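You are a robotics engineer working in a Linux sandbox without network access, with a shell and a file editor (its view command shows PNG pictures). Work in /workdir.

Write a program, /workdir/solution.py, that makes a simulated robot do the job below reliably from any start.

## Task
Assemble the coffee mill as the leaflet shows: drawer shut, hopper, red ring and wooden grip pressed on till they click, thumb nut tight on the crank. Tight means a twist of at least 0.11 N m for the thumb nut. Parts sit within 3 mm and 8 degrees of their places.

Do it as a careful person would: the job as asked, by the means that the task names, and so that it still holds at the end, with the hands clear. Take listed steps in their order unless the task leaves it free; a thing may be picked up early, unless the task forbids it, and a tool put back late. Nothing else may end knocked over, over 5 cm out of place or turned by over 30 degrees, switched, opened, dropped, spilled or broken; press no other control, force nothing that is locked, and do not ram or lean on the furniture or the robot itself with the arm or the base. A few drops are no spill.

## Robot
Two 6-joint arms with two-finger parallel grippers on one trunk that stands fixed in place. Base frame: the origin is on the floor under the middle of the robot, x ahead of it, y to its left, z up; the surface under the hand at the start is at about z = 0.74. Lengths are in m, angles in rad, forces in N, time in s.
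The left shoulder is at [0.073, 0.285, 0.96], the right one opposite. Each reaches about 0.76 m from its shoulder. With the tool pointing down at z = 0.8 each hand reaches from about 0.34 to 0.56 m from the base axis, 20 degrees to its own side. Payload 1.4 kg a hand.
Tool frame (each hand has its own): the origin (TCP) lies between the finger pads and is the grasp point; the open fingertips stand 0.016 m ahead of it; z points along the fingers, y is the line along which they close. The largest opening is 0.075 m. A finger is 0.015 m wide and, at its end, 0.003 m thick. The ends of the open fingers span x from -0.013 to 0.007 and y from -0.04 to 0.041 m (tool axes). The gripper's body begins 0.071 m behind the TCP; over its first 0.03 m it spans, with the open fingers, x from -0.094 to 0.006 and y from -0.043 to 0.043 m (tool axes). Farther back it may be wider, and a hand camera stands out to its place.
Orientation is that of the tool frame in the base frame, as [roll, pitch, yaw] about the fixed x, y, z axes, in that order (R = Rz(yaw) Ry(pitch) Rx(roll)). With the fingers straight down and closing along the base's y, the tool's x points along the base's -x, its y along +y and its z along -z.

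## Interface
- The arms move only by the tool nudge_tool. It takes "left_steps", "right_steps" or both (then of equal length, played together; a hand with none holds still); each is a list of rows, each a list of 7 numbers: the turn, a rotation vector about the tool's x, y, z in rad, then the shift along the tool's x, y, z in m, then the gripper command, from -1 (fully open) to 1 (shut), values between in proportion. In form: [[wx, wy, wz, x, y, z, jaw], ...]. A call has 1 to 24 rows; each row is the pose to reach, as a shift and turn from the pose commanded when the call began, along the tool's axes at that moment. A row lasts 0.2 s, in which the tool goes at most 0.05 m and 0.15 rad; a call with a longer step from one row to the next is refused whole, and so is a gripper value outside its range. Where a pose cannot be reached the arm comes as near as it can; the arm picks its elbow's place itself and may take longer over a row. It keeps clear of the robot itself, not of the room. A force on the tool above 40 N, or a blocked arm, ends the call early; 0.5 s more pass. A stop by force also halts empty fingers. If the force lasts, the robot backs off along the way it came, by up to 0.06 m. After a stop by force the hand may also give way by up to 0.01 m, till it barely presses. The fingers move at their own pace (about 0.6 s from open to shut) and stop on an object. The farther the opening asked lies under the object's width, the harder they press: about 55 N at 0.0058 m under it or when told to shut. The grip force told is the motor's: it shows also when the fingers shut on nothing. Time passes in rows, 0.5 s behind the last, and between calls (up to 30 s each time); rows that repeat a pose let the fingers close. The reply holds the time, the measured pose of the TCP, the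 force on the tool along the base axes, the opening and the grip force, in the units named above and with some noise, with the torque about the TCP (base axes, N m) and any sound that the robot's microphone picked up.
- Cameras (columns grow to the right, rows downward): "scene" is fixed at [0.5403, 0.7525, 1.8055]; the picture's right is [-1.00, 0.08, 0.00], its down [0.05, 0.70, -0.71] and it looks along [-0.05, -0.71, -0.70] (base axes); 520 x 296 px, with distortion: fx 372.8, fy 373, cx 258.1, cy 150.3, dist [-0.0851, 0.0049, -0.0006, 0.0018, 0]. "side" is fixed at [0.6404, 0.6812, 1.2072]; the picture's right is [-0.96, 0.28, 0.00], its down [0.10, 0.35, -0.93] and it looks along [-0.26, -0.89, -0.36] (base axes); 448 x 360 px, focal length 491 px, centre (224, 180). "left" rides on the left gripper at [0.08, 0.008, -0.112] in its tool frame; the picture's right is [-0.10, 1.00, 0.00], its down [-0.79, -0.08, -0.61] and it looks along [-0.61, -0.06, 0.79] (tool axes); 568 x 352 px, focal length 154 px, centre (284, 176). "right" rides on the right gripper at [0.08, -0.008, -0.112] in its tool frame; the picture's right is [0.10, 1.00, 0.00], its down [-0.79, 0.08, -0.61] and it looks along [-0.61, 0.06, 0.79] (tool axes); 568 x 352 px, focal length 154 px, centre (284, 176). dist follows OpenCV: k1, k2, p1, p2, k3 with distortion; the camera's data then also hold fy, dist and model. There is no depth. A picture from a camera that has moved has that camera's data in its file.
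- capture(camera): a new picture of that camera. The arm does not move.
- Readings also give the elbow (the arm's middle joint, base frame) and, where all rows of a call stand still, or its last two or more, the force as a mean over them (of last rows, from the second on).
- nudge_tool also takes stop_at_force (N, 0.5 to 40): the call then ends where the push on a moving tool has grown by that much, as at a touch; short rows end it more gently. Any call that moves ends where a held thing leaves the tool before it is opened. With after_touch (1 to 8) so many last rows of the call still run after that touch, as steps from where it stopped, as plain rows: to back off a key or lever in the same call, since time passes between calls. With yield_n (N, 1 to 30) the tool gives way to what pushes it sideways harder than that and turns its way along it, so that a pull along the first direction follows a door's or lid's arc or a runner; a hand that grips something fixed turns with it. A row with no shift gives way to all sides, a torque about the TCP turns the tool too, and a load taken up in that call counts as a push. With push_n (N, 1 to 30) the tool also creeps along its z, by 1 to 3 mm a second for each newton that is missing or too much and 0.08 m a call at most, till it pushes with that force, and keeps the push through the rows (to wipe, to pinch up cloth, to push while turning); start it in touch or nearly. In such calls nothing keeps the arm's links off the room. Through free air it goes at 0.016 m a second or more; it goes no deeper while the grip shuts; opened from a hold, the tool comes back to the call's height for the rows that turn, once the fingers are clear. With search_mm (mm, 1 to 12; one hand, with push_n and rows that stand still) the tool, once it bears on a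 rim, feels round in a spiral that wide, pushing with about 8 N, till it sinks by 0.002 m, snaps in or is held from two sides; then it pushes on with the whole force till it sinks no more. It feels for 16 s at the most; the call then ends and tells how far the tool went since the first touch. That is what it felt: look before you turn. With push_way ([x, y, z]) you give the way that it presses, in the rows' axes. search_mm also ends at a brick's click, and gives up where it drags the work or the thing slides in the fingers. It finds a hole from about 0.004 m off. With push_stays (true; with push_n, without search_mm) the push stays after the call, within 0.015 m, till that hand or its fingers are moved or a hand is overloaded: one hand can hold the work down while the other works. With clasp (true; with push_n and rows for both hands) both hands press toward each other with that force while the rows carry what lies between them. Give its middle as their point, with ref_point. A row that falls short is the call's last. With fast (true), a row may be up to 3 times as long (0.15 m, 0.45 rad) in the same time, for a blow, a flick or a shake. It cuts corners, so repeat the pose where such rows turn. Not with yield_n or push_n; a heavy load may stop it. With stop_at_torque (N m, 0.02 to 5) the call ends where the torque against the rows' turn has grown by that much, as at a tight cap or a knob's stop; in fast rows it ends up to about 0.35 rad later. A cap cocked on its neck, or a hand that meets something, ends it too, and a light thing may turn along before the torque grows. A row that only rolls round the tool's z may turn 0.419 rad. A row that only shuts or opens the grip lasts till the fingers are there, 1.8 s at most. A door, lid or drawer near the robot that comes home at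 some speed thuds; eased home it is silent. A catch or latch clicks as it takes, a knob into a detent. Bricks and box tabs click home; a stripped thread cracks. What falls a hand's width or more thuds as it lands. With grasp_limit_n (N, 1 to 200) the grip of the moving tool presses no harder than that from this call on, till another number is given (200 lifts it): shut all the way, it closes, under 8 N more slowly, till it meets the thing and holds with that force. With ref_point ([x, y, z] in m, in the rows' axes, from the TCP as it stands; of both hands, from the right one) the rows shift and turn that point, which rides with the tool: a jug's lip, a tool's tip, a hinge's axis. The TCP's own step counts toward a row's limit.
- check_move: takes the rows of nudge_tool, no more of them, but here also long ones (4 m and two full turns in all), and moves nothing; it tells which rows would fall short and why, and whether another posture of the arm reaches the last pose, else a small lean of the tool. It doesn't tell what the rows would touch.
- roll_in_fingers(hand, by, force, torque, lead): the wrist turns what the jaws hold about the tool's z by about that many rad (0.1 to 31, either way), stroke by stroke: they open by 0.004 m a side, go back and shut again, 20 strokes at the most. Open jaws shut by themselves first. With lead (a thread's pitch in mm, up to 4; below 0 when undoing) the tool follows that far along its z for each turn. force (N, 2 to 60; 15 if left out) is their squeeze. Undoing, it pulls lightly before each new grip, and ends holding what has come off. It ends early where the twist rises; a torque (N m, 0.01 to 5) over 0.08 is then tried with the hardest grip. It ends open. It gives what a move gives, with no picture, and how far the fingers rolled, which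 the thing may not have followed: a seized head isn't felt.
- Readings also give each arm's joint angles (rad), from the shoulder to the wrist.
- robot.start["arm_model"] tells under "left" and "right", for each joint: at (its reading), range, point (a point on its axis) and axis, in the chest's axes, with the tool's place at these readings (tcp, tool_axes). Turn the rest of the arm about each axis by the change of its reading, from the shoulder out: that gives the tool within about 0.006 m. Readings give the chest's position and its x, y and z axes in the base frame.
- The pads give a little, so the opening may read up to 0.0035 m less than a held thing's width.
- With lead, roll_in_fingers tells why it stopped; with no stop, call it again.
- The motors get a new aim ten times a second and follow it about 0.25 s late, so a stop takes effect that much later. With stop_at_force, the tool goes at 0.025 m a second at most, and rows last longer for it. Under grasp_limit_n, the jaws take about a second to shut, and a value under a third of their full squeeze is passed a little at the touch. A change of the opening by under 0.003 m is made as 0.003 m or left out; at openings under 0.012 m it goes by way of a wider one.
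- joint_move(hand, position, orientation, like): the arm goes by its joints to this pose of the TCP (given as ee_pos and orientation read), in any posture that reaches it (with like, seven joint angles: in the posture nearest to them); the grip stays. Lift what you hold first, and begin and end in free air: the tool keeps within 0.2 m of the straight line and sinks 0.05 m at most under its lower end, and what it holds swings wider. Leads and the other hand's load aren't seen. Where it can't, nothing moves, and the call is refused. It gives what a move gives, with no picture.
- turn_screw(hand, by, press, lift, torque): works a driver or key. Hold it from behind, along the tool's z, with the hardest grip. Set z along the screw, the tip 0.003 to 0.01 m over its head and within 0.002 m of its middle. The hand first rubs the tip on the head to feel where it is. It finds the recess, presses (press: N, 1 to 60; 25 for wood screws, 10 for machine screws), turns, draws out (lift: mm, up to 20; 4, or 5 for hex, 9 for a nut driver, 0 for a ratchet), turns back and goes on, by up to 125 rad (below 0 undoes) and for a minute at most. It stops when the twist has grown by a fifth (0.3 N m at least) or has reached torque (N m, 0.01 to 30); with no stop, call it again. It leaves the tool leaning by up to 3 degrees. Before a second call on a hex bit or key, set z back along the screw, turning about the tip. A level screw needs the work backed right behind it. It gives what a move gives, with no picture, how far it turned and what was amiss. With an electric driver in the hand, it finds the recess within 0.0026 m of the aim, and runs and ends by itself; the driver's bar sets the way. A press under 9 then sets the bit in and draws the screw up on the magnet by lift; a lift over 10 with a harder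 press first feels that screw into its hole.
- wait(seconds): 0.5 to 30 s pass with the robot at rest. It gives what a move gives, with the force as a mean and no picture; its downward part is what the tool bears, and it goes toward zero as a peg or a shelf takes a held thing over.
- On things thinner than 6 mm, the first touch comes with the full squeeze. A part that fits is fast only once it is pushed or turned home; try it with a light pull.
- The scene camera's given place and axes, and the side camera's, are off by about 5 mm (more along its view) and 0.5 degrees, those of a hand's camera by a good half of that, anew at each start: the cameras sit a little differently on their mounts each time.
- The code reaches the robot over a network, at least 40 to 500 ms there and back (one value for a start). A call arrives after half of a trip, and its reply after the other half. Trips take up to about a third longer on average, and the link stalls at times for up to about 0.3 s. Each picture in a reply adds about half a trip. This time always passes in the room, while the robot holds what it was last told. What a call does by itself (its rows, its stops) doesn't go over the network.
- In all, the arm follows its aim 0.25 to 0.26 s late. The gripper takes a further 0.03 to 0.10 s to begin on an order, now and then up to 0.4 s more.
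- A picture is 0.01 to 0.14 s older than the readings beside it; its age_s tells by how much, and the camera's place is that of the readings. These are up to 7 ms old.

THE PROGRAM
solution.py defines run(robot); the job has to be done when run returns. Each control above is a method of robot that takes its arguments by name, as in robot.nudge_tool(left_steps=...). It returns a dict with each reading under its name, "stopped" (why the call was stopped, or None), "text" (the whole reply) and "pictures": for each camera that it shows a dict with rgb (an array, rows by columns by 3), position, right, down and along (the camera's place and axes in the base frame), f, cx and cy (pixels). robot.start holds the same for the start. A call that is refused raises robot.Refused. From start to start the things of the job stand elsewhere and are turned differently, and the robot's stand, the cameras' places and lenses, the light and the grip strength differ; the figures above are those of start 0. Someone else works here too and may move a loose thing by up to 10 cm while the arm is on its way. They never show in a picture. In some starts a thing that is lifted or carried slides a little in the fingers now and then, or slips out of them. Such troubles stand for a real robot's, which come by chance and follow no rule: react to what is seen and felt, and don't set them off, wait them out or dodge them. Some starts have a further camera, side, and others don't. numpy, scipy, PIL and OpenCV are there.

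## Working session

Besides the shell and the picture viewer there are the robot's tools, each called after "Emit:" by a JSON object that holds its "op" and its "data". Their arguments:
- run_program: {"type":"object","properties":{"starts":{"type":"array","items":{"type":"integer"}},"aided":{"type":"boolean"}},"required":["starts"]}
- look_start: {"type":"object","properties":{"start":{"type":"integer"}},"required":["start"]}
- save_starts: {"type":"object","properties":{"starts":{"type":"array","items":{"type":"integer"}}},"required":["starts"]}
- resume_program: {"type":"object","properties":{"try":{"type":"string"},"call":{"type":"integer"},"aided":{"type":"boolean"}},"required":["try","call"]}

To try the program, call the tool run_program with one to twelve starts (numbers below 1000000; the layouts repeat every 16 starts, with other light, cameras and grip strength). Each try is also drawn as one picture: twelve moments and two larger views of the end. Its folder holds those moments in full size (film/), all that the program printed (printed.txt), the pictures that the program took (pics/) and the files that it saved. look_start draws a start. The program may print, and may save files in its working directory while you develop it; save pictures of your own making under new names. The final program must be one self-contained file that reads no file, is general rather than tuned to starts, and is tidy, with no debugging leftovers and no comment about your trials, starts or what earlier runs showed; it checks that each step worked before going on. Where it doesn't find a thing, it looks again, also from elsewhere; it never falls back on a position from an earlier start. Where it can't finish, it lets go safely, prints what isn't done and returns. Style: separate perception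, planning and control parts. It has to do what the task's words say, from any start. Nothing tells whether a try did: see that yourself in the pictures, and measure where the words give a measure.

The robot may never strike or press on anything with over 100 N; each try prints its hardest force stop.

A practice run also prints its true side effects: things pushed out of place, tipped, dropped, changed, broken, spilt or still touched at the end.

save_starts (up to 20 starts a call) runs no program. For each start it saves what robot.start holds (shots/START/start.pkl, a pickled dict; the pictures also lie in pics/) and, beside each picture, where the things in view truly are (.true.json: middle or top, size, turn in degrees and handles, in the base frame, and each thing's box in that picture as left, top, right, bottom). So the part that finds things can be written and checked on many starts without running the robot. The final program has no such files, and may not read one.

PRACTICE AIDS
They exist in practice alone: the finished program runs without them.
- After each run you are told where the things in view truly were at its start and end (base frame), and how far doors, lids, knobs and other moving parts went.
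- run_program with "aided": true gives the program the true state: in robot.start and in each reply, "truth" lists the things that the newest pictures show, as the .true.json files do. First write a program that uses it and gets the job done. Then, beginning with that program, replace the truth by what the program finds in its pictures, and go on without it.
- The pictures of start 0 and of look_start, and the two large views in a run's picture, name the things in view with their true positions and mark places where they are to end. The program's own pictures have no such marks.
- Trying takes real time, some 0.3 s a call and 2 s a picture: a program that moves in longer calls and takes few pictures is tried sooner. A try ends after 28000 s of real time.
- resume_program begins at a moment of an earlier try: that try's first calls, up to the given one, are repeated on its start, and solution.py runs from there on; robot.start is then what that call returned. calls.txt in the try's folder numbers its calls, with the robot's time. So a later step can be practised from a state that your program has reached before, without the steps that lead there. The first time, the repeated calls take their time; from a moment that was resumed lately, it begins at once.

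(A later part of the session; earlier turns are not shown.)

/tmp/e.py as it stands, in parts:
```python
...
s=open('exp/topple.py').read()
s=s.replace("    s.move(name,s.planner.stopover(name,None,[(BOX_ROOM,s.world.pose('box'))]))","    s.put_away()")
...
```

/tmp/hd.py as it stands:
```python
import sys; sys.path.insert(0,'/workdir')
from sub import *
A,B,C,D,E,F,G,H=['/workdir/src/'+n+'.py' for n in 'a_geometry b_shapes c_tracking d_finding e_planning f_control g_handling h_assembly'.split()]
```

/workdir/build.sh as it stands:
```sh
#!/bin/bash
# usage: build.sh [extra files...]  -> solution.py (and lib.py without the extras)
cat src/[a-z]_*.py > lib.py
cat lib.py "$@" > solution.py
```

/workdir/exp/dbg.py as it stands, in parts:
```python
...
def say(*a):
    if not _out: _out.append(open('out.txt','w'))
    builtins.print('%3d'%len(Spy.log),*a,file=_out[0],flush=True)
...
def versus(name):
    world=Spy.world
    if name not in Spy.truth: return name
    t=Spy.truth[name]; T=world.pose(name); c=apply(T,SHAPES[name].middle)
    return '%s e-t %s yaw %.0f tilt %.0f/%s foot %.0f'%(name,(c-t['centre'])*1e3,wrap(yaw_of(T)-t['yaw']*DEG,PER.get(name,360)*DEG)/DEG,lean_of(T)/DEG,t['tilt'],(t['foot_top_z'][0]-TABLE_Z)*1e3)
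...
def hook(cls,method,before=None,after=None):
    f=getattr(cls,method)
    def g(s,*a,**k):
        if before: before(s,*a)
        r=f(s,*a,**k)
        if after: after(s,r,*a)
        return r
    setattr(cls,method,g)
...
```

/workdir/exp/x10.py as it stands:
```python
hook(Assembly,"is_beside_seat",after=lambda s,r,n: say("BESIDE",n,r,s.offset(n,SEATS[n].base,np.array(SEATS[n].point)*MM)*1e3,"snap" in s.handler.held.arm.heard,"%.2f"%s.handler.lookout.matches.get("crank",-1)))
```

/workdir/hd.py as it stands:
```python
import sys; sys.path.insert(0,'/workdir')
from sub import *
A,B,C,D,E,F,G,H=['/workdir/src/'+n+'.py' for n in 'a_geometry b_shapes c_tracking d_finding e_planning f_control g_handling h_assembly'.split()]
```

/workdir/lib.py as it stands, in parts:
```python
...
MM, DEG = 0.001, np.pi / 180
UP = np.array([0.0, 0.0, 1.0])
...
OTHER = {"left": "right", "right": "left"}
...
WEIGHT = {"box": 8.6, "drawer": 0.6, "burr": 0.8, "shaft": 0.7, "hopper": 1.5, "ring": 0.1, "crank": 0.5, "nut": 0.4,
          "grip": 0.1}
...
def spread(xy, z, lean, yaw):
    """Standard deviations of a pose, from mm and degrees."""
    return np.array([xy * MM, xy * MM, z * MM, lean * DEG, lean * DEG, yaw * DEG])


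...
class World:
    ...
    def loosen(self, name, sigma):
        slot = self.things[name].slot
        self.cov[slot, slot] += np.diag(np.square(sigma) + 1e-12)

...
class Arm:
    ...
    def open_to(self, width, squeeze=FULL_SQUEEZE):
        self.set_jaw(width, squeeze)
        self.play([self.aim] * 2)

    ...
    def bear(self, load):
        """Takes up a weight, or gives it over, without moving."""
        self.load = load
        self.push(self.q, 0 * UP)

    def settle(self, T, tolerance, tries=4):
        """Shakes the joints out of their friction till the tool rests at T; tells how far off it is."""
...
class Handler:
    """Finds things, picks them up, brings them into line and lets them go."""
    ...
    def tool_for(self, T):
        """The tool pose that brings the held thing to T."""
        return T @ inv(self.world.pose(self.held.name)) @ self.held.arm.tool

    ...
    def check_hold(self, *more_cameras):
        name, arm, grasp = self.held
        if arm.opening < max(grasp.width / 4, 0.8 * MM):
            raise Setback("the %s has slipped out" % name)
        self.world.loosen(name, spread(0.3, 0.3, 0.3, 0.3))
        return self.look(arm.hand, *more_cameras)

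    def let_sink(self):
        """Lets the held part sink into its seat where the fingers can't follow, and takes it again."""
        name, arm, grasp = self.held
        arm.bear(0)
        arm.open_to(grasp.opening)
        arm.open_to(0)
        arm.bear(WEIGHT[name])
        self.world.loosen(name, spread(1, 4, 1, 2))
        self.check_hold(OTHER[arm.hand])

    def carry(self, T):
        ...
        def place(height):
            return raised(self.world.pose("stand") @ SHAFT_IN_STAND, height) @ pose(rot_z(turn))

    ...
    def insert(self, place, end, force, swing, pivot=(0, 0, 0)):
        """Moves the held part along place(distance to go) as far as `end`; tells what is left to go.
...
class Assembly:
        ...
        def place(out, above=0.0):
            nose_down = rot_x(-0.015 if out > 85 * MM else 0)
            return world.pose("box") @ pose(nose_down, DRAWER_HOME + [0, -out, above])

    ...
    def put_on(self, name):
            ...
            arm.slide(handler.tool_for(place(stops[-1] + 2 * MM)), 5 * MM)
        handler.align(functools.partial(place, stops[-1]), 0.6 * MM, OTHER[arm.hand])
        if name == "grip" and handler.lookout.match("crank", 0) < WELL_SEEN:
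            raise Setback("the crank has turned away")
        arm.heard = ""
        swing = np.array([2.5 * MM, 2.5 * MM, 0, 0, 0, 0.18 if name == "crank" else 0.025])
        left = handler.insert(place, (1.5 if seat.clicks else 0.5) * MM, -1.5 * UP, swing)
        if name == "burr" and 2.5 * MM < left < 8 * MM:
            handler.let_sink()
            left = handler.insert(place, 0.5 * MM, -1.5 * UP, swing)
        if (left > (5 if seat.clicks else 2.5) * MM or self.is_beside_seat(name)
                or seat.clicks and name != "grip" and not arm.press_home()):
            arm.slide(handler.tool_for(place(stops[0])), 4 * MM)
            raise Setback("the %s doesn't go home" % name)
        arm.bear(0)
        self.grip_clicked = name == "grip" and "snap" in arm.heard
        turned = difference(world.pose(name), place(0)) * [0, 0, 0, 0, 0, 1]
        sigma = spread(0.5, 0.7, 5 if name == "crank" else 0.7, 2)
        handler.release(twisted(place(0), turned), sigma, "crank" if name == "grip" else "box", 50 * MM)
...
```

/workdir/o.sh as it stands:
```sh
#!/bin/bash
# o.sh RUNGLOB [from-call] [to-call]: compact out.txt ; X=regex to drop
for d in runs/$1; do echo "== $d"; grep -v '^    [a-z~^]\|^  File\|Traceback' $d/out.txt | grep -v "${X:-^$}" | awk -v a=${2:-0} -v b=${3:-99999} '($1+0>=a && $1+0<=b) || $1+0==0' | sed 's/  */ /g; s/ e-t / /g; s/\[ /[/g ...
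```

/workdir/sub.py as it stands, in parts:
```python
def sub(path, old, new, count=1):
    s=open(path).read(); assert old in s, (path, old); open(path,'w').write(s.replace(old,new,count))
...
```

```bash
cd /workdir && cat src/d_finding.py
```

```text
# ======================================================================================
# Perception: finding things by their colours
# ======================================================================================

Find = namedtuple("Find", "score pose")
SEARCH_YAWS = {"box": range(0, 90, 10), "drawer": range(0, 360, 15), "hopper": range(0, 180, 15),
               "stand": range(0, 90, 15), "crank": range(0, 360, 12), "burr": range(0, 180, 15)}
PATCH_STEPS, DRAWING = np.arange(-30, 31) / 14, np.s_[12:-12, 12:-12]
QUARTER_TURNS = pose(rot_z(np.arange(4) * np.pi / 2))


def disc(radius):
    return cv2.getStructuringElement(cv2.MORPH_ELLIPSE, (2 * radius + 1,) * 2)


def correlate(image, pattern):
    return cv2.matchTemplate(image.astype(np.float32), pattern.astype(np.float32), cv2.TM_CCORR)


class Patch:
    """The piece of a view round one spot, to be compared with drawings of a thing."""

    def __init__(self, view, centre, radius, others):
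        self.eye, self.centre = view.pose[:3, 3], centre
        axes = limb_pose(self.eye, centre)[:3, :2]
        self.points = centre + radius * np.stack(np.meshgrid(PATCH_STEPS, PATCH_STEPS), -1) @ axes.T
        cell = norm(np.diff(view.project(self.points[30, 30:32]), axis=0))[0] + 1e-6
        self.blur = np.hypot(0.7, min(0.7 / cell, 3))
        self.free = view.shows(self.points, others)
        self.worth = self.free[20:41, 20:41].mean() ** 2 * min(cell, 1.5)
        self.seen = colour_code(cv2.GaussianBlur(view.tints_at(self.points), (0, 0), 0.7)) * self.free[..., None]

    def compare(self, bodies):
        """How much of the colours these bodies explain (1: all, 0: as much as bare table), and after what shift."""
        rays = unit(self.points[DRAWING] - self.eye)
        material = cast(bodies, self.eye, rays.reshape(-1, 3))[1].reshape(rays.shape[:2])
        drawn = colour_code(cv2.GaussianBlur(TINT[material], (0, 0), self.blur))
        near = cv2.dilate((material != TABLE).astype(np.uint8), disc(4))
        power = (drawn ** 2).sum(-1)
        gain = 2 * correlate(self.seen, drawn) - correlate((self.seen ** 2).sum(-1), near)
        scores = gain / (0.85 * correlate(self.free, power) + 0.15 * power.sum() + 1e-6)
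        row, column = np.unravel_index(scores.argmax(), scores.shape)
        ray = self.points[row + 18, column + 18] - self.eye
        return scores.max(), self.eye + ray * (self.centre[2] - self.eye[2]) / min(ray[2], -1e-3) - self.centre


class Streaks:
    """The lines in some views that no known thing accounts for. The shiny shaft has no colour to go by, but is one."""

    # Marks along and beside the shaft (mm), and how much a line there speaks for it.
    ALONG, BESIDE, WEIGHT = np.transpose([
        *((z, 0, 1) for z in (4, 50, 64, 78, 92, 106, 119)), (-12, 0, -1), (134, 0, -1),
        *((z, y, weight) for z, weight in ((27, 0.7), (96, -0.7)) for y in (-10, 10))])

    def __init__(self, views, things):
        self.grains = {}
        for view in views:
            pixels = np.stack(np.meshgrid(*(np.arange(1, size, 3) for size in view.size)), -1)
            free = cast(things + view.robot, view.pose[:3, 3], view.rays(pixels.reshape(-1, 2)))[2] < 0
            free = cv2.erode(cv2.resize(free.reshape(pixels.shape[:2]).astype(np.float32), tuple(view.size)), disc(4))
            self.grains[view] = np.dstack([view.grain * free[..., None], free])

    def at(self, view, points):
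        """Grain and weight at these points; nearer views count for more."""
        seen = cv2.remap(self.grains[view], view.project(points).astype(np.float32), None, cv2.INTER_LINEAR)
        return seen * np.minimum(view.focal[0] / norm(points - view.pose[:3, 3]) / 450, 1)[..., None] ** 2

    def strength(self, points):
        seen = [self.at(view, points) for view in self.grains]
        return sum(norm(s[..., :2]) for s in seen) / (sum(s[..., 2] for s in seen) + 0.5)

    def scores(self, poses):
        """How well the shaft shows as a line in each of these poses (1: plainly). One view counts for little."""
        axis, counts = apply(poses, np.outer(self.ALONG * MM, UP)), []
        for view in self.grains:
            beside = unit(np.cross(poses[:, :3, 2], axis[:, 0] - view.pose[:3, 3]))
            seen = self.at(view, axis + self.BESIDE[:, None] * MM * beside[:, None])
            x, y = unit(np.diff(view.project(axis[:, :2]), axis=1)).transpose(2, 0, 1)
            along = np.maximum(seen[..., 0] * (x * x - y * y) + seen[..., 1] * 2 * x * y, 0)
            counts.append([along @ self.WEIGHT, seen[..., 2] @ self.WEIGHT.clip(0)])
        counts = np.array(counts)
        shown, possible = counts.sum(0) - 0.7 * np.take_along_axis(counts, counts[:, :1].argmax(0)[None], 0)[0]
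        return 1.7 * shown / (possible + 2)


class Finder:
    """Finds the table, the leaflet and things whose place isn't known."""

    def __init__(self, world):
        self.world = world

    def votes(self, views, height):
        """For each cell over the table: in how many views it is bare, and in how many something unknown is there."""
        points, bare, taken = TABLE_GRID + height * UP, 0, 0
        for view in views:
            shown, plain = view.shows(points, self.world.thing_bodies()), is_bare(view.tints_at(points))
            bare, taken = bare + (shown & plain), taken + (shown & ~plain)
        return bare, taken

    def map_table(self, views):
        bare, taken = self.votes(views, 0)
        _, labels = cv2.connectedComponents(cv2.morphologyEx((bare > taken).astype(np.uint8), cv2.MORPH_OPEN, disc(3)))
        top = np.pad(labels == np.bincount(labels[labels > 0], minlength=2).argmax(), 40).astype(np.uint8)
        self.world.table = cv2.erode(cv2.dilate(top, disc(30)), disc(33))[40:-40, 40:-40] > 0

    def trim_table(self, views):
        """A wall may have the table's colour: cuts the map along every long, straight edge beyond all things."""
        world = self.world
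        shown = np.array([view.shows(TABLE_GRID, world.thing_bodies()) for view in views])
        strange = sum(norm(colour_code(view.tints_at(TABLE_GRID))).clip(0, 0.5) * part
                      for view, part in zip(views, shown))
        slopes = np.stack(np.gradient(cv2.GaussianBlur(strange / shown.sum(0).clip(1), (0, 0), 1)), -1)
        cells = cv2.erode(shown.any(0).astype(np.uint8), disc(4)) > 0
        places = np.array([BETWEEN_ARMS, *(world.pose(name)[:2, 3] for name in world.known)])
        edges = []
        for way in rot_z(np.arange(360) * DEG)[:, :2, 0]:
            start = (places @ way).max() + 5 * CELL
            beyond = np.round((TABLE_GRID[cells, :2] @ way - start) / CELL).astype(int)
            lengths = np.bincount(beyond.clip(0), (slopes[cells] @ way / 0.015 - 1).clip(0, 1) * (beyond > 0) * CELL)
            sharp = lengths - (np.roll(lengths, 4) + np.roll(lengths, -4)) / 2
            edges.append((sharp.max(), way, start + sharp.argmax() * CELL))
        for length, way, distance in edges:
            if length >= max(0.4, *(other for other, other_way, _ in edges if way @ other_way > 0.8)):
                world.table &= TABLE_GRID[..., :2] @ way < distance - 15 * MM

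    def find_leaflet(self, views):
        """Looks for the place at which its pictures are dark and the gaps between them light."""
        rows = [np.array(row) for row in LEAFLET_PICTURES]
        marks = np.vstack(rows + [(row[1:] + row[:-1]) / 2 + [0, 12] for row in rows])
        signs = np.where(np.arange(len(marks)) < sum(map(len, rows)), 1, -1.5)
        marks = np.c_[marks, np.zeros(len(marks))] * MM @ LEAFLET_SLOPE.T

        def best_of(direction, distance, turn):
            places = pose(rot_z(direction)) @ pose(rot_z(turn - np.pi / 2),
                                                   np.outer(distance, [1, 0, 0]) + TABLE_Z * UP)
            scores = np.zeros(len(places))
            for some in batches(np.arange(len(places)), 20000):
                for view in views:
                    tints = view.tints_at(apply(places[some], marks))
                    scores[some] += np.clip(2.5 * (0.9 - tints[..., 2]), 0, 1) @ signs
            k = scores.argmax()
            return scores[k], places[k], (direction[k], distance[k], turn[k])

        found = best_of(*grid(np.arange(-1.3, 1.3, 0.025), np.arange(0.5, 1, 0.02), np.arange(-0.6, 0.61, 0.1)))[2]
        fine = np.linspace(-1, 1, 11)
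        score, place, _ = best_of(*grid(*(at + span * fine for at, span in zip(found, (0.03, 0.03, 0.12)))))
        self.world.fixtures = [Body(LEAFLET, place, None)] if score > 3 * len(views) else []

    def spots(self, views):
        """The middles of unknown things on the table, and how thick each is."""
        bare, taken = self.votes(views, 8 * MM)
        thickness = cv2.distanceTransform((taken > 1.5 * bare).astype(np.uint8), cv2.DIST_L2, 5)
        thickness = cv2.GaussianBlur(thickness, (0, 0), 1.5)
        in_reach = np.min([norm(TABLE_GRID[..., :2] - ARM_BASE[hand][:2]) for hand in HANDS], axis=0) < 0.82
        peaks = (thickness >= cv2.dilate(thickness, disc(4))) & (thickness > 0.3) & self.world.table & in_reach
        return TABLE_GRID[peaks], thickness[peaks] * CELL

    def weigh(self, name, views, poses):
        """The best of these poses for a thing and its riders, shifted to where the best views show it."""
        world, shape = self.world, SHAPES[name]
        group = world.group(name)
        riders = [(SHAPES[other], inv(world.pose(name)) @ world.pose(other)) for other in group]
        centre = apply(poses, shape.middle[None]).mean((0, 1))
        patches = [Patch(view, centre, shape.radius, world.thing_bodies(group)) for view in views]
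        patches = sorted([p for p in patches if p.worth > 0.03], key=lambda p: -p.worth)[:4]
        if not patches:
            return Find(np.nan, poses[0])
        worth = np.array([p.worth for p in patches])
        results = [[p.compare([(s, T @ on) for s, on in riders]) for p in patches] for T in poses]
        scores = np.array([[max(score, -0.5) for score, _ in row] for row in results]) @ worth / worth.sum()
        best = scores.argmax()
        return Find(scores[best], shift(np.median([way for _, way in results[best]], axis=0)) @ poses[best])

    def search(self, name, views, rest):
        """The likeliest poses of a thing that rests on the table in this way, the best first."""
        shape = SHAPES[name]
        yaws = np.array(range(0, 360, 15) if np.sin(rest.lean) > 0.1 else SEARCH_YAWS.get(name, [0])) * DEG
        rests = resting(name, rest.lean, rest.spins)

        def best_at(spot, yaws, rests):
            return self.weigh(name, views, np.vstack([pose(rot_z(yaws), [*spot[:2], TABLE_Z]) @ T for T in rests]))

        def ranked(finds):
            return sorted([find for find in finds if find.score > 0], key=lambda find: -find.score)

        rough = ranked(best_at(spot, yaws[::2], rests[:1]) for spot, thickness in zip(*self.spots(views))
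                       if 0.25 * shape.half[:2].min() < thickness + 2 * MM < 1.3 * shape.radius)
        return ranked(best_at(apply(find.pose, shape.middle), yaws, rests) for find in rough[:3])

    def search_shaft(self, views):
        """The likeliest poses of the dropped shaft: back in its stand, lying, or leaning with either end."""
        shape, things, random = SHAPES["shaft"], self.world.thing_bodies(), np.random.default_rng(0)
        streaks, in_stand = Streaks(views, things), self.world.pose("stand") @ SHAFT_IN_STAND

        def poses(x, y, yaw, lean):
            R = rot_z(yaw) @ rot_y(lean)
            return pose(R, np.c_[np.c_[x, y] - 75 * MM * R[:, :2, 2], TABLE_Z + foot_height("shaft", R)])

        finds = [Find(streaks.scores(in_stand[None])[0] + 0.15, in_stand)]
        for lean, leans in ((RESTS["shaft"][1].lean, False), (60 * DEG, True), (80 * DEG, True), (109 * DEG, True)):
            strength = (streaks.strength(TABLE_GRID + apply(resting("shaft", lean), 75 * MM * UP) * UP)
                        * self.world.table)
            cell, yaw = grid(strength.argsort(None)[-250:], np.arange(0, 360, 4) * DEG)
            guesses = np.c_[TABLE_GRID.reshape(-1, 3)[cell.astype(int), :2], yaw, np.full(len(yaw), lean)]
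            guesses = guesses[streaks.scores(poses(*guesses.T)).argsort()[-600:]]
            for scatter in np.outer([1, 0.8, 0.5, 0.3, 0], [6 * MM, 6 * MM, 3 * DEG, 3 * DEG * leans]):
                tried = poses(*guesses.T)
                gap = gaps([(shape, tried)], things, 30 * MM)
                scores = streaks.scores(tried) - 30 * np.maximum(-gap, gap * leans)
                guesses = (np.repeat(guesses[scores.argsort()[-15:]], 40, axis=0)
                           + scatter * random.normal(size=(600, 4)))
            finds.append(Find(scores.max(), tried[scores.argmax()]))
        return finds

    def search_all(self, name, views, each=3):
        """The likeliest poses for each way in which a thing can rest."""
        if name == "shaft":
            return self.search_shaft(views)
        return [find for rest in RESTS[name] for find in self.search(name, views, rest)[:each]]

    def outline_scores(self, name, views, poses):
        """For each of these poses of a thing: how much of its outline is seen, less what is missed."""
        world, group = self.world, self.world.group(name)
        others, scores = world.thing_bodies(group), np.zeros(len(poses))
        for (k, T), view in itertools.product(enumerate(poses), views):
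            bodies = [Body(SHAPES[part], T @ inv(world.pose(name)) @ world.pose(part), None) for part in group]
            line = outline(view, bodies + others + view.robot, range(len(group)))
            if len(line.pixels):
                offset, clarity = find_edges(view, line, np.full(len(line.pixels), 2.5))
                scores[k] += (clarity / (1 + (offset / 2) ** 2) - 0.25).sum()
        return scores

    def best_turn(self, name, views, turns, margin=0.0, droop=0.0):
        """The turn about its axis in which a thing's outline is best seen. `margin` favours the first."""
        poses = self.world.pose(name) @ pose(rot_z(turns) @ rot_y(droop))
        scores = self.outline_scores(name, views, poses)
        scores = (2 * scores + np.roll(scores, 1) + np.roll(scores, -1)) / 4
        return poses[scores.argmax() if scores.max() > scores[0] + margin else 0]

    def darkness(self, views):
        """For each side of the box: over 0 if it shows the dark opening, under 0 if plain wood, 0 if it isn't seen."""
        sides = self.world.pose("box") @ QUARTER_TURNS
        marks = np.array([(-15, -54.5, 42), (0, -54.5, 42), (15, -54.5, 42), (-44, -54.5, 36), (44, -54.5, 36)]) * MM
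        points, darkness = apply(sides, marks), np.zeros(4)
        for view in views:
            eye = view.pose[:3, 3]
            depth = cast(self.world.thing_bodies() + view.robot, eye, unit(points - eye).reshape(-1, 3))[0]
            shown = view.covers(view.project(points)) & (depth.reshape(4, -1) > norm(points - eye))
            faced = shown.all(1) & ((sides[:, :3, 1] * unit(points[:, 1] - eye)).sum(1) > 0.2)
            light = np.log(view.tints_at(points)[..., 0] + 0.05)
            darkness += faced * (light[:, 3:].min(1) - light[:, :3].mean(1) - 0.3)
        return darkness


# ======================================================================================
# Perception: looking
# ======================================================================================

HARDLY_SEEN, SURELY_SEEN, CHANCE_EDGES = 0.4, 0.7, 5
POSSIBLE, LIKELY, PLAIN, CERTAIN = 0.45, 0.6, 0.7, 0.8
LANDMARKS, SMALL_THINGS = ("box", "hopper", "drawer"), ("stand", "ring", "nut", "grip", "crank", "burr", "shaft")


class Lookout:
    """Takes pictures and keeps the belief in step with them."""

    def __init__(self, robot, world):
        self.robot, self.world, self.finder = robot, world, Finder(world)
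        self.fixed_cameras = [name for name in world.cameras if name not in HANDS]
        self.matches = {}

    def shoot(self, *cameras):
        return [View(name, self.robot.capture(camera=name)["pictures"][name], self.world.readings) for name in cameras]

    def look(self, *cameras):
        """Follows the known things in new pictures, also if they have slid a little; forgets those that are gone."""
        world, views = self.world, self.shoot(*cameras)
        before = world.save()
        self.matches = world.follow(views)
        for name in SHAPES:
            if self.matches.get(name, 1) < SURELY_SEEN and (world.holder(name) or name in world.loose()):
                unmoved = world.save()
                world.restore(before)
                world.loosen(name, spread(3, 4, 5, 5) if world.holder(name) else spread(6, 0, 0, 6))
                loosened, matches = world.save(), world.follow(views)
                if matches.get(name, 0) > max(self.matches[name] + 0.12, 0.6):
                    before, self.matches = loosened, matches
                else:
                    world.restore(unmoved)
        for name in world.loose():
            if self.matches.get(name, 1) < HARDLY_SEEN and self.is_gone(name, views):
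                world.forget(name)
        return views

    def match(self, name, unseen=1.0):
        """How well the last look showed the outline of a thing, or of what rides on it."""
        return max((self.matches[part] for part in self.world.group(name) if part in self.matches), default=unseen)

    def near_views(self, name, views):
        """The views that show the thing's place large and free, the largest first."""
        world, shape = self.world, SHAPES[name]
        centre, others = apply(world.pose(name), shape.middle[None]), world.thing_bodies(world.group(name))
        marks = apply(world.pose(name), shape.feelers)
        sizes = {view: view.focal[0] * shape.radius / norm(view.pose[:3, 3] - centre[0]) for view in views
                 if view.covers(view.project(centre), 20)[0] and view.shows(marks, others).mean() > 0.5}
        return dict(sorted(sizes.items(), key=lambda item: -item[1]))

    def is_gone(self, name, views):
        if max(self.near_views(name, views).values(), default=0) < 11:
            return False
        place = self.world.pose(name)
        find = self.finder.weigh(name, views, place[None])
        return self.matches[name] < 0.2 or find.score < 0.25 or norm(find.pose[:3, 3] - place[:3, 3]) > 6 * MM

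    def mend_spin(self, name, views, margin=0.0):
        """Only lugs, bridge or pin tell which way a part points: tries the other ways. True if one is better."""
        frame = self.world.things[name]
        if name == "crank":
            change = pose(rot_z(np.pi), [CRANK_LENGTH * MM, 0, 0])
            as_it_is, end_for_end = self.finder.outline_scores(name, views, [frame.pose, frame.pose @ change])
            turned = end_for_end > as_it_is + CHANCE_EDGES
        elif name in TWO_ENDED:
            best = self.finder.best_turn(name, views, np.arange(0, 180, 6) * DEG, margin)
            change = pose(rot_z(wrap(yaw_of(inv(frame.pose) @ best), np.pi)))
            turned = abs(yaw_of(change)) > 9 * DEG
        else:
            return False
        if turned:
            frame.value = frame.value @ change
            self.world.loosen(name, np.r_[0, 0, 0, 5 * DEG * np.abs(frame.value[:3, 2])])
            self.review(views)
        return turned

    def review(self, views):
        """Fits the belief to earlier pictures; tells how well each thing matched in most of them."""
        now, matches = self.world.readings, {}
        for view in views:
            self.world.take_readings(view.readings)
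            for name, match in self.world.follow([view]).items():
                matches.setdefault(name, []).append(match)
        self.world.take_readings(now)
        return {name: np.median(values) for name, values in matches.items()}

    def take_stock(self, views):
        """First bearings. The big things are found in single pictures, and line the cameras up for the rest."""
        world, finder = self.world, self.finder
        world.put("shaft", SHAFT_IN_STAND, spread(0.5, 0.3, 0.7, 3), world.things["stand"])
        world.forget("stand")
        self.review(views)
        finder.map_table(views)
        for name in LANDMARKS:
            best, source = Find(POSSIBLE, None), None
            for view in views:
                for find in finder.search(name, [view], RESTS[name][0])[:1] if best.score < CERTAIN else []:
                    best, source = (find, view) if find.score > best.score else (best, source)
            if source:
                world.put(name, best.pose, spread(8, 0.1, 0.02, 8))
                if self.review([source] + views).get(name, 0) < WELL_SEEN:
                    world.forget(name)
        finder.find_leaflet(views)
        finder.map_table(views)
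        if "box" in world.known:
            self.face_box(views)
        self.locate(views, LIKELY, upright=True)
        finder.trim_table(views)

    def face_box(self, views):
        """Takes the likeliest side for the box's front; tells whether the opening was seen there."""
        darkness = self.finder.darkness(views)
        self.world.things["box"].value = self.world.pose("box") @ QUARTER_TURNS[darkness.argmax()]
        return darkness.max() > 0

    def locate(self, views, least, upright=False):
        """Looks for the missing things in these pictures."""
        world = self.world
        for name in LANDMARKS + SMALL_THINGS:
            if name in world.missing():
                finds = (self.finder.search(name, views, RESTS[name][0]) if upright
                         else self.finder.search_all(name, views))
                unfound = world.save()
                best, belief = least, unfound
                for find in sorted(finds, key=lambda find: -find.score)[:5]:
                    if (find.score + 1) / 2 > best:
                        score = self.try_find(name, views, find)
                        best, belief = (score, world.save()) if score > best else (best, belief)
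                        world.restore(unfound)
                world.restore(belief)

    def try_find(self, name, views, find):
        """Believes the thing to be where its colours are; tells how well colours and outline agree with that."""
        world, place, lean = self.world, find.pose, np.sin(lean_of(find.pose))
        if name in ("box", "stand"):
            turn = yaw_of(world.pose(name)) - yaw_of(place)
            place = place @ pose(rot_z(turn - wrap(turn, np.pi / 2)))
        world.put(name, place, spread(5, 0.1 + 0.8 * lean, 0.02 + 6 * lean, 8))
        near = list(self.near_views(name, views))[:5]
        self.review(near[::-1])
        self.mend_spin(name, near[:2])
        match = self.review(near[:3]).get(name, find.score)
        return (find.score + match) / 2 - 0.05 * (lean_of(place) > 0.1) if match > HARDLY_SEEN else 0

    def reconsider(self, name, views):
        """Tries the ways in which a part may lie, also end for end, and keeps that whose outline is best seen."""
        world, finder = self.world, self.finder
        self.review(views)
        places = [world.pose(name)]
        world.forget(name)
        unfound = world.save()
        beliefs = {CHANCE_EDGES: unfound}
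        places += [find.pose for find in finder.search_all(name, views, 1) if find.score > 0.2]
        for place in places:
            pivot = shift(apply(place, SHAPES[name].middle))
            for turn in (0, np.pi) if name == "crank" or np.sin(lean_of(place)) > 0.1 else (0,):
                world.restore(unfound)
                self.try_find(name, views, Find(0, pivot @ pose(rot_z(turn)) @ inv(pivot) @ place))
                beliefs[finder.outline_scores(name, views, [world.pose(name)])[0]] = world.save()
        world.restore(beliefs[max(beliefs)])
```

```bash
cd /workdir && for f in runs/0[34]*/out.txt; do grep -B6 "PRINT.*\(left the tool\|slipped out\)" $f | grep -v '^    \|^  File\|Traceback\|>>' | awk -v r=$(echo $f | cut -d/ -f2) '/PRINT.*(left the tool|slipped out)/{sub(/.*trying to /,""); sub(/; the commanded.*/,""); sub(/stopped in row/,"row"); sub(/: the held thing left the tool/,""); print r, $0, "| prev:", p; next} {p=$1" "$2" "$3" "$4}'; done | cut -c1-150; sed -n 1,130p src/f_control.py
```

```text
036_start16 shut the drawer: row 5 (left hand) | prev: 80 PICK drawer left
036_start16 fit the ring: row 4 (right hand) | prev: 374 lifted w 28.4
036_start19 stand the box ready: row 9 (left hand) | prev: 43 lifted w 52.8
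036_start22 fit the hopper: row 5 (right hand) | prev: 177 PICK hopper right
038_start18 shut the drawer: row 5 (right hand) | prev: 74 PICK drawer right
038_start23 shut the drawer: row 1 (right hand) | prev: 82 look right burr
038_start24 fit the burr: row 5 (left hand) | prev: 127 PICK burr left
038_start25 fit the hopper: row 6 (left hand) | prev: 325 lifted w 16.6
039_start41 stand the box ready: row 1 (left hand) | prev: 28 PICK box left
039_start41 stand the box ready: row 5 (left hand) | prev: 48 PICK box left
039_start41 fit the hopper: row 13 (right hand) | prev: 265 lifted w 16.4
039_start41 fit the crank: row 20 (right hand) | prev: 421 lifted w 10.9
039_start43 fit the crank: row 3 (right hand) | prev: 331 PICK crank right
040_start47 shut the drawer: row 5 (left hand) | prev: 67 lifted w 11.2
040_start47 fit the crank: row 6 (right hand) | prev: 361 lifted w 10.9
040_start49 fit the crank: row 9 (right hand) | prev: 369 lifted w 10.9
040_start51 fit the burr: row 5 (left hand) | prev: 124 lifted w 37.5
042_start55 stand the box ready: row 12 (right hand) | prev: 39 lifted w 53.0
048_start68 fit the burr: the burr has slipped out | prev: 135 inserted left 7.2
048_start81 shut the drawer: row 22 (left hand) | prev: 67 lifted w 11.2
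048_start81 shut the drawer: row 6 (right hand) | prev: 81 look right hopper
048_start82 tighten the nut: row 1 (right hand) | prev: 354 lifted w 22.4

# ======================================================================================
# Control
# ======================================================================================

STIFFNESS = np.array([80.0, 80, 80, 10, 10, 10])
FRICTION_LAG = np.array([0.005, 0.015, 0.008, 0.009, 0.007, 0.006])
SHAKE = FRICTION_LAG * [1, 1, -1, -1, -1, 1]
ROW_SHIFT, ROW_TURN, ROWS_PER_CALL = 0.048, 0.145, 24
GENTLE_SQUEEZE, FULL_SQUEEZE = 15, 200


class Arm:
    """Drives one arm by joint vectors. The joints are springs with dry friction."""

    def __init__(self, robot, world, hand, arms):
        self.robot, self.world, self.hand, self.arms = robot, world, hand, arms
        self.aim = self.q
        self.droop = np.zeros(6)
        self.jaw, self.squeeze, self.load = -1.0, FULL_SQUEEZE, 0.0
        self.heard, self.heard_a_pop = "", False

    @property
    def q(self):
        return self.world.links[self.hand].q

    @property
    def tool(self):
        return self.world.tool(self.hand)

    @property
    def opening(self):
        return self.world.opening[self.hand]

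    def joints_for(self, T):
        return self.world.joints_for(self.hand, T)

    def rows_between(self, start, end, pace):
        step = difference(forward(self.hand, end), forward(self.hand, start))
        if norm(step[:3]) < pace * ROW_SHIFT and norm(step[3:]) < pace * ROW_TURN:
            return [end]
        return self.rows_between(start, (start + end) / 2, pace) + self.rows_between((start + end) / 2, end, pace)

    def play(self, aims, fast=False):
        """Commands these joint vectors, one to a row."""
        aims = [self.aim, *within_limits(np.array(aims), 0.06)]
        aims = [q for pair in zip(aims, aims[1:]) for q in self.rows_between(*pair, 3 if fast else 1)]
        for batch in batches(aims, ROWS_PER_CALL):
            steps = inv(forward(self.hand, self.aim)) @ forward(self.hand, batch)
            rows = np.c_[rot_log(steps[:, :3, :3]), steps[:, :3, 3], np.full(len(batch), self.jaw)].round(9)
            reply = self.robot.nudge_tool(**{self.hand + "_steps": rows.tolist()}, fast=fast,
                                          grasp_limit_n=self.squeeze)
            self.world.take_readings(reply)
            self.heard += reply["text"]
            self.heard_a_pop |= "pop" in reply["text"]
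            self.aim = batch[-1]
            if reply["stopped"]:
                for arm in self.arms.values():
                    arm.aim = arm.q
                raise Setback(reply["stopped"])
            if "out of reach" in reply["text"]:
                self.world.take_readings(self.robot.wait(seconds=1.5))
                self.aim = self.aims_for(self.q)
                raise NoWay("the %s arm fell short" % self.hand)

    def set_jaw(self, width, squeeze=FULL_SQUEEZE):
        self.jaw, self.squeeze = 1 - 2 * min(width / FULL_OPENING, 1), squeeze

    def open_to(self, width, squeeze=FULL_SQUEEZE):
        self.set_jaw(width, squeeze)
        self.play([self.aim] * 2)

    def strain(self, q, force):
        """How far the aims have to lie beyond the joints for the tool to push with this force."""
        work = forward(self.hand, q[..., None, :] + 1e-6 * np.eye(7, 6, -1))[..., :3, 3] @ force
        return (work[..., 1:] - work[..., :1]) * 1e6 / STIFFNESS

    def aims_for(self, q):
        return q + self.droop + self.strain(q, self.load * UP)

    def follow(self, waypoints, step):
        ends = [self.q, *waypoints]
        self.play(self.aims_for(np.vstack([joint_line(self.hand, a, b, step) for a, b in zip(ends, ends[1:])]
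                                          + ends[-1:])))

    def leading_aims(self, tools, force=0 * UP):
        """Aims that take the tool through these poses: each is ahead of its joint by the lag of friction."""
        q, leads = self.joints_for(np.array(tools)), [0]
        for step in np.diff(np.vstack([self.q, q]), axis=0):
            leads.append(np.clip(leads[-1] + 2 * step, -0.8 * FRICTION_LAG, 0.8 * FRICTION_LAG))
        return self.aims_for(q) + leads[1:] + self.strain(q, force)

    def slide(self, T, step=8 * MM, force=0 * UP):
        """Moves the tool along a straight line."""
        way = difference(T, self.tool)
        parts = np.linspace(0, 1, int(max(norm(way[:3]), 0.1 * norm(way[3:])) / step) + 2)[1:]
        self.play(self.leading_aims([twisted(self.tool, part * way) for part in parts], force))

    def push(self, q, force):
        """Builds up a force on what the tool touches with the joints at q."""
        self.play(np.linspace(self.aim, self.aims_for(q) + self.strain(q, force), 5)[1:])

    def press_home(self):
        """Presses down, harder and harder, till it clicks; tells whether it did."""
        q, height = self.q, self.tool[2, 3]
        for force in range(4, 37, 4):
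            if "snap" not in self.heard and self.tool[2, 3] > height - 9 * MM:
                self.push(q, -force * UP)
        self.push(q, -2 * UP)
        return "snap" in self.heard

    def bear(self, load):
        """Takes up a weight, or gives it over, without moving."""
        self.load = load
        self.push(self.q, 0 * UP)

    def settle(self, T, tolerance, tries=4):
        """Shakes the joints out of their friction till the tool rests at T; tells how far off it is."""
        q = self.joints_for(T)
        for _ in range(tries):
            if self.miss(T) < tolerance:
                break
            fading = np.r_[np.linspace(1.6, 0.5, 14) * (-1) ** np.arange(14), 0]
            self.play(self.aims_for(q) + fading[:, None] * SHAKE)
            self.droop = np.clip(self.droop + 0.6 * (q - self.q), -0.03, 0.03)
        return self.miss(T)

    def miss(self, T):
        return norm(difference(T, self.tool) * [1, 1, 0.7, 0.05, 0.05, 0.05])
```

```bash
cd /workdir && python - <<'EOF'
from hd import *
sub(G,'''        """Lets the held part sink into its seat where the fingers can't follow, and takes it again."""
        name, arm, grasp = self.held
        arm.bear(0)
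        arm.open_to(grasp.opening)
        arm.open_to(0)
        arm.bear(WEIGHT[name])
        self.world.loosen(name, spread(1, 4, 1, 2))
        self.check_hold(OTHER[arm.hand])
''','''        """Lets the held part sink into its seat; takes it again, and says so, unless it has sunk below the fingers."""
        name, arm, grasp = self.held
        arm.bear(0)
        arm.open_to(grasp.opening)
        arm.open_to(0)
        if arm.opening < grasp.width / 4:
            return False
        arm.bear(WEIGHT[name])
        self.world.loosen(name, spread(1, 4, 1, 2))
        self.check_hold(OTHER[arm.hand])
        return True
''')
sub(H,'''            handler.let_sink()
            left = handler.insert(place, 0.5 * MM, -1.5 * UP, swing)
''','''            left = handler.insert(place, 0.5 * MM, -1.5 * UP, swing) if handler.let_sink() else 0
''')
EOF
awk 'length>120' src/*.py
cat > exp/x11.py <<'EOF'
STOP_AT="fit the hopper"
hook(Handler,"let_sink",after=lambda s,r: say("SINK",r,s.held.arm.opening*1e3,versus("burr")))
hook(Assembly,"check_seated",after=lambda s,r,n: say("SEATED",n,s.handler.lookout.matches.get(n)))
EOF
./build.sh exp/dbg.py exp/x10.py exp/x11.py && python -c "import solution" && echo ok; grep -h "inserted.*burr" runs/0[34]*/out.txt | awk '{print $4}' | sort -n | tr '\n' ' '
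```

```text
ok
-1.5 -1.4 -1.3 -1.3 -1.3 -1.2 -1.2 -1.2 -1.2 -1.1 -1.0 -1.0 -1.0 -1.0 -0.9 -0.9 -0.8 -0.8 -0.8 -0.7 -0.7 -0.6 -0.6 -0.5 -0.3 0.1 0.2 0.3 0.4 0.4 1.1 1.3 1.5 1.8 1.9 2.0 2.1 3.1 3.5 4.1 4.1 4.4 4.4 4.5 4.6 4.6 7.2 13.0 
```

Emit:
{"op": "run_program", "data": {"starts": [68], "aided": true}}

```text
start 68: the program ran to its end; ended at 360 s after 179 calls; force stops 0; side effects: none; picture: runs/049_start68/film.png
truly, at the start (base frame, m): mill box middle [0.53, -0.003, 0.788], turned -88.0 degrees; grounds drawer middle [0.447, 0.186, 0.762], turned 98.0 degrees; ring burr middle [0.46, 0.307, 0.75], turned -115.0 degrees; burr shaft middle [0.614, 0.134, 0.807], turned -106.0 degrees; crank middle [0.44, -0.232, 0.752], turned 106.0 degrees; bean hopper middle [0.577, -0.263, 0.77], turned 98.0 degrees; grind ring middle [0.354, -0.082, 0.747], turned 65.0 degrees; thumb nut middle [0.745, -0.33, 0.749], turned -114.0 degrees; wooden grip middle [0.417, 0.023, 0.758], turned 68.0 degrees
truly, at the end (base frame, m): mill box middle [0.311, 0.024, 0.788], turned 151.0 degrees; grounds drawer middle [0.321, 0.042, 0.772], turned 151.0 degrees; ring burr middle [0.312, 0.023, 0.834], turned 151.0 degrees; burr shaft middle [0.311, 0.024, 0.86], turned -146.0 degrees; crank middle [0.44, -0.232, 0.752], turned 106.0 degrees; bean hopper middle [0.577, -0.263, 0.77], turned 98.0 degrees; grind ring middle [0.354, -0.082, 0.747], turned 65.0 degrees; thumb nut middle [0.745, -0.33, 0.749], turned -114.0 degrees; wooden grip middle [0.417, 0.023, 0.758], turned 68.0 degrees; shaft block middle [0.611, 0.136, 0.751], turned -106.0 degrees
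```

```bash
cd /workdir && W=170 ./o.sh 049_start68 100 180 | grep -v "find\|look " | head -30; grep -h -A3 "inserted left [3-9].*burr" runs/0[34]*/out.txt | grep inserted | cut -c1-110 | sed 's/  */ /g'
```

```text
== runs/049_start68
109 lifted w 37.3 burr [-5.3 0.1 0.8] yaw -0 tilt 2/0 foot 35
128 aligned [-0.1 -0.3 0.3] burr [-5.7 -0.2 -1.1] yaw 0 tilt 0/0 foot 103 box [-5.6 0.1 0.2] y
130 inserted left -0.8 burr [-6.1 0.5 -1.2] yaw 0 tilt 0/0 foot 85
130 BESIDE burr False [-0.8 0.3 -0.8] False 1.00
135 SEATED burr [-5.7 0.7 -0.6] yaw 1 tilt 1/0 foot 84 match 0.91 [-1. 0.1 83.2]
135 SEATED burr 0.9069767441860465
135 PICK shaft left cost 0.7 tilt 30 width 8 from [609. 134.4] goal [305.5 24.1 798.] yaw -59
148 lifted w 7.0 shaft [-4.9 -0.4 -0.] yaw -3 tilt 0/0 foot 43
155 aligned [0.6 -0.5 1.5] shaft [-5.6 0.5 0.2] yaw -3 tilt 0/0 foot 113 box [-5.5 0. 0.2] y
171 aligned [0.8 -0.1 0.1] shaft [-5.8 -0.1 -0.2] yaw -3 tilt 0/1 foot 90 box [-5.3 0. 0.2] y
174 inserted left -0.5 shaft [-5.2 0.2 -0.8] yaw -3 tilt 0/0 foot 58
174 BESIDE shaft False [0.1 -0.1 -0.5] False -1.00
179 SEATED shaft [-4.9 0.2 -0.7] yaw -3 tilt 0/0 foot 58 match 0.83 [-0.2 0. 57.6]
179 SEATED shaft 0.8267716535433071
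 ~~~~^^^^^
 ~~~~~~~^^^^^^^^^^^^^^^^^^^^^^^^^^^^^^
 ^^^^^^^^^^^^^^^^^^^^^^
<run_path>.Abort: stop at
179 VERDICT dr -0,-21,10/0/0 bu -1,0,84/0/0 sh 0,0,58/-27/0 ho -372,122,0/-53/0 ri -89,72,0/0/0 cr -237,161,0/-45/0 nu -551,99,0/0/0 gr -93,-51,0/0/0
179 wall 392 cpu 42
220 inserted left 4.6 burr e-t [-5.5 1.6 -0.8] yaw 4 tilt 0/0 foot 90
260 inserted left 4.1 burr e-t [-6.6 3.1 -1.3] yaw 3 tilt 0/1 foot 89
284 inserted left 4.4 burr e-t [-5. 3.3 -1. ] yaw 2 tilt 0/1 foot 89
315 inserted left 4.1 burr e-t [-5. 2.1 -1.2] yaw 2 tilt 0/1 foot 89
350 inserted left 4.5 burr e-t [-5.1 3.5 -0.8] yaw 2 tilt 0/1 foot 89
385 inserted left 4.4 burr e-t [-4.6 4. -0.9] yaw 1 tilt 1/1 foot 89
136 inserted left 3.5 burr e-t [-2.1 1.4 -0.7] yaw 0 tilt 0/0 foot 89
142 inserted left -1.0 burr e-t [-1.5 2.4 -0.3] yaw -1 tilt 1/0 foot 84
164 inserted left 4.6 burr e-t [-0.8 0. 0.2] yaw 1 tilt 0/1 foot 89
170 inserted left -0.7 burr e-t [-1.2 -0.3 -0.2] yaw 1 tilt 1/0 foot 84
202 inserted left 3.1 burr e-t [-4.5 -2.9 -0.2] yaw 1 tilt 0/0 foot 87
208 inserted left -1.4 burr e-t [-3.7 -4. -0.8] yaw 0 tilt 1/0 foot 84
135 inserted left 7.2 burr e-t [-2.5 -0.9 -0.1] yaw 1 tilt 0/2 foot 91
```

```bash
cd /workdir && cat > exp/x12.py <<'EOF'
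_ins=Handler.insert; _first=[]
def _short(s,place,end,*a):
    if s.held.name=="burr" and not _first:
        _first.append(1)
        s.held.arm.settle(s.tool_for(place(8.5*MM)),0.5*MM,4)
        return 7.5*MM
    return _ins(s,place,end,*a)
Handler.insert=_short
EOF
./build.sh exp/dbg.py exp/x10.py exp/x11.py exp/x12.py && python -c "import solution" && echo ok
```

```text
ok
```

Emit:
{"op": "run_program", "data": {"starts": [68,78,80], "aided": true}}

```text
start 68: the program ran to its end; ended at 354 s after 176 calls; force stops 0; side effects: none; picture: runs/050_start68/film.png
truly, at the start (base frame, m): mill box middle [0.53, -0.003, 0.788], turned -88.0 degrees; grounds drawer middle [0.447, 0.186, 0.762], turned 98.0 degrees; ring burr middle [0.46, 0.307, 0.75], turned -115.0 degrees; burr shaft middle [0.614, 0.134, 0.807], turned -106.0 degrees; crank middle [0.44, -0.232, 0.752], turned 106.0 degrees; bean hopper middle [0.577, -0.263, 0.77], turned 98.0 degrees; grind ring middle [0.354, -0.082, 0.747], turned 65.0 degrees; thumb nut middle [0.745, -0.33, 0.749], turned -114.0 degrees; wooden grip middle [0.417, 0.023, 0.758], turned 68.0 degrees
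truly, at the end (base frame, m): mill box middle [0.306, 0.025, 0.788], turned 166.0 degrees; grounds drawer middle [0.31, 0.045, 0.772], turned 166.0 degrees; ring burr middle [0.306, 0.024, 0.834], turned 164.0 degrees; burr shaft middle [0.306, 0.024, 0.86], turned -134.0 degrees; crank middle [0.44, -0.232, 0.752], turned 106.0 degrees; bean hopper middle [0.577, -0.263, 0.77], turned 98.0 degrees; grind ring middle [0.354, -0.082, 0.747], turned 65.0 degrees; thumb nut middle [0.745, -0.33, 0.749], turned -114.0 degrees; wooden grip middle [0.417, 0.023, 0.758], turned 68.0 degrees; shaft block middle [0.612, 0.137, 0.751], turned -106.0 degrees

start 78: the program ran to its end; ended at 471 s after 225 calls; force stops 0; side effects: none; picture: runs/050_start78/film.png
truly, at the start (base frame, m): mill box middle [0.596, -0.013, 0.788], turned -180.0 degrees; grounds drawer middle [0.491, 0.134, 0.762], turned 5.0 degrees; ring burr middle [0.401, 0.303, 0.75], turned 146.0 degrees; burr shaft middle [0.62, 0.284, 0.807], turned -125.0 degrees; crank middle [0.475, -0.27, 0.752], turned -152.0 degrees; bean hopper middle [0.601, -0.246, 0.77], turned -24.0 degrees; grind ring middle [0.371, 0.029, 0.747], turned -140.0 degrees; thumb nut middle [0.362, -0.15, 0.749], turned 11.0 degrees; wooden grip middle [0.45, 0.035, 0.758], turned -107.0 degrees; shaft block middle [0.62, 0.284, 0.751], turned -125.0 degrees
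truly, at the end (base frame, m): mill box middle [0.306, 0.001, 0.788], turned 149.0 degrees; grounds drawer middle [0.316, 0.019, 0.772], turned 149.0 degrees; ring burr middle [0.306, 0.0, 0.834], turned 149.0 degrees; burr shaft middle [0.306, 0.001, 0.86], turned 172.0 degrees; crank middle [0.475, -0.27, 0.752], turned -152.0 degrees; bean hopper middle [0.601, -0.246, 0.77], turned -24.0 degrees; grind ring middle [0.277, -0.179, 0.747], turned -140.0 degrees; thumb nut middle [0.362, -0.15, 0.749], turned 11.0 degrees; wooden grip middle [0.45, 0.035, 0.758], turned -107.0 degrees

start 80: the program ran to its end; ended at 565 s after 234 calls; force stops 0; side effects: none; picture: runs/050_start80/film.png
truly, at the start (base frame, m): mill box middle [0.487, -0.109, 0.788], turned -149.0 degrees; grounds drawer middle [0.597, -0.206, 0.762], turned -35.0 degrees; ring burr middle [0.668, 0.031, 0.75], turned -127.0 degrees; burr shaft middle [0.693, -0.119, 0.807], turned -164.0 degrees; crank middle [0.291, -0.205, 0.752], turned 149.0 degrees; bean hopper middle [0.396, -0.322, 0.77], turned -96.0 degrees; grind ring middle [0.39, -0.604, 0.747], turned -175.0 degrees; thumb nut middle [0.427, -0.441, 0.749], turned 17.0 degrees; wooden grip middle [0.38, -0.536, 0.758], turned -66.0 degrees
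truly, at the end (base frame, m): mill box middle [0.302, -0.023, 0.788], turned 165.0 degrees; grounds drawer middle [0.307, -0.003, 0.772], turned 165.0 degrees; ring burr middle [0.303, -0.022, 0.834], turned 165.0 degrees; burr shaft middle [0.303, -0.023, 0.86], turned -107.0 degrees; crank middle [0.291, -0.205, 0.752], turned 149.0 degrees; bean hopper middle [0.396, -0.322, 0.77], turned -96.0 degrees; grind ring middle [0.39, -0.604, 0.747], turned -175.0 degrees; thumb nut middle [0.427, -0.441, 0.749], turned 17.0 degrees; wooden grip middle [0.38, -0.536, 0.758], turned -66.0 degrees; shaft block middle [0.69, -0.12, 0.751], turned -164.0 degrees
```

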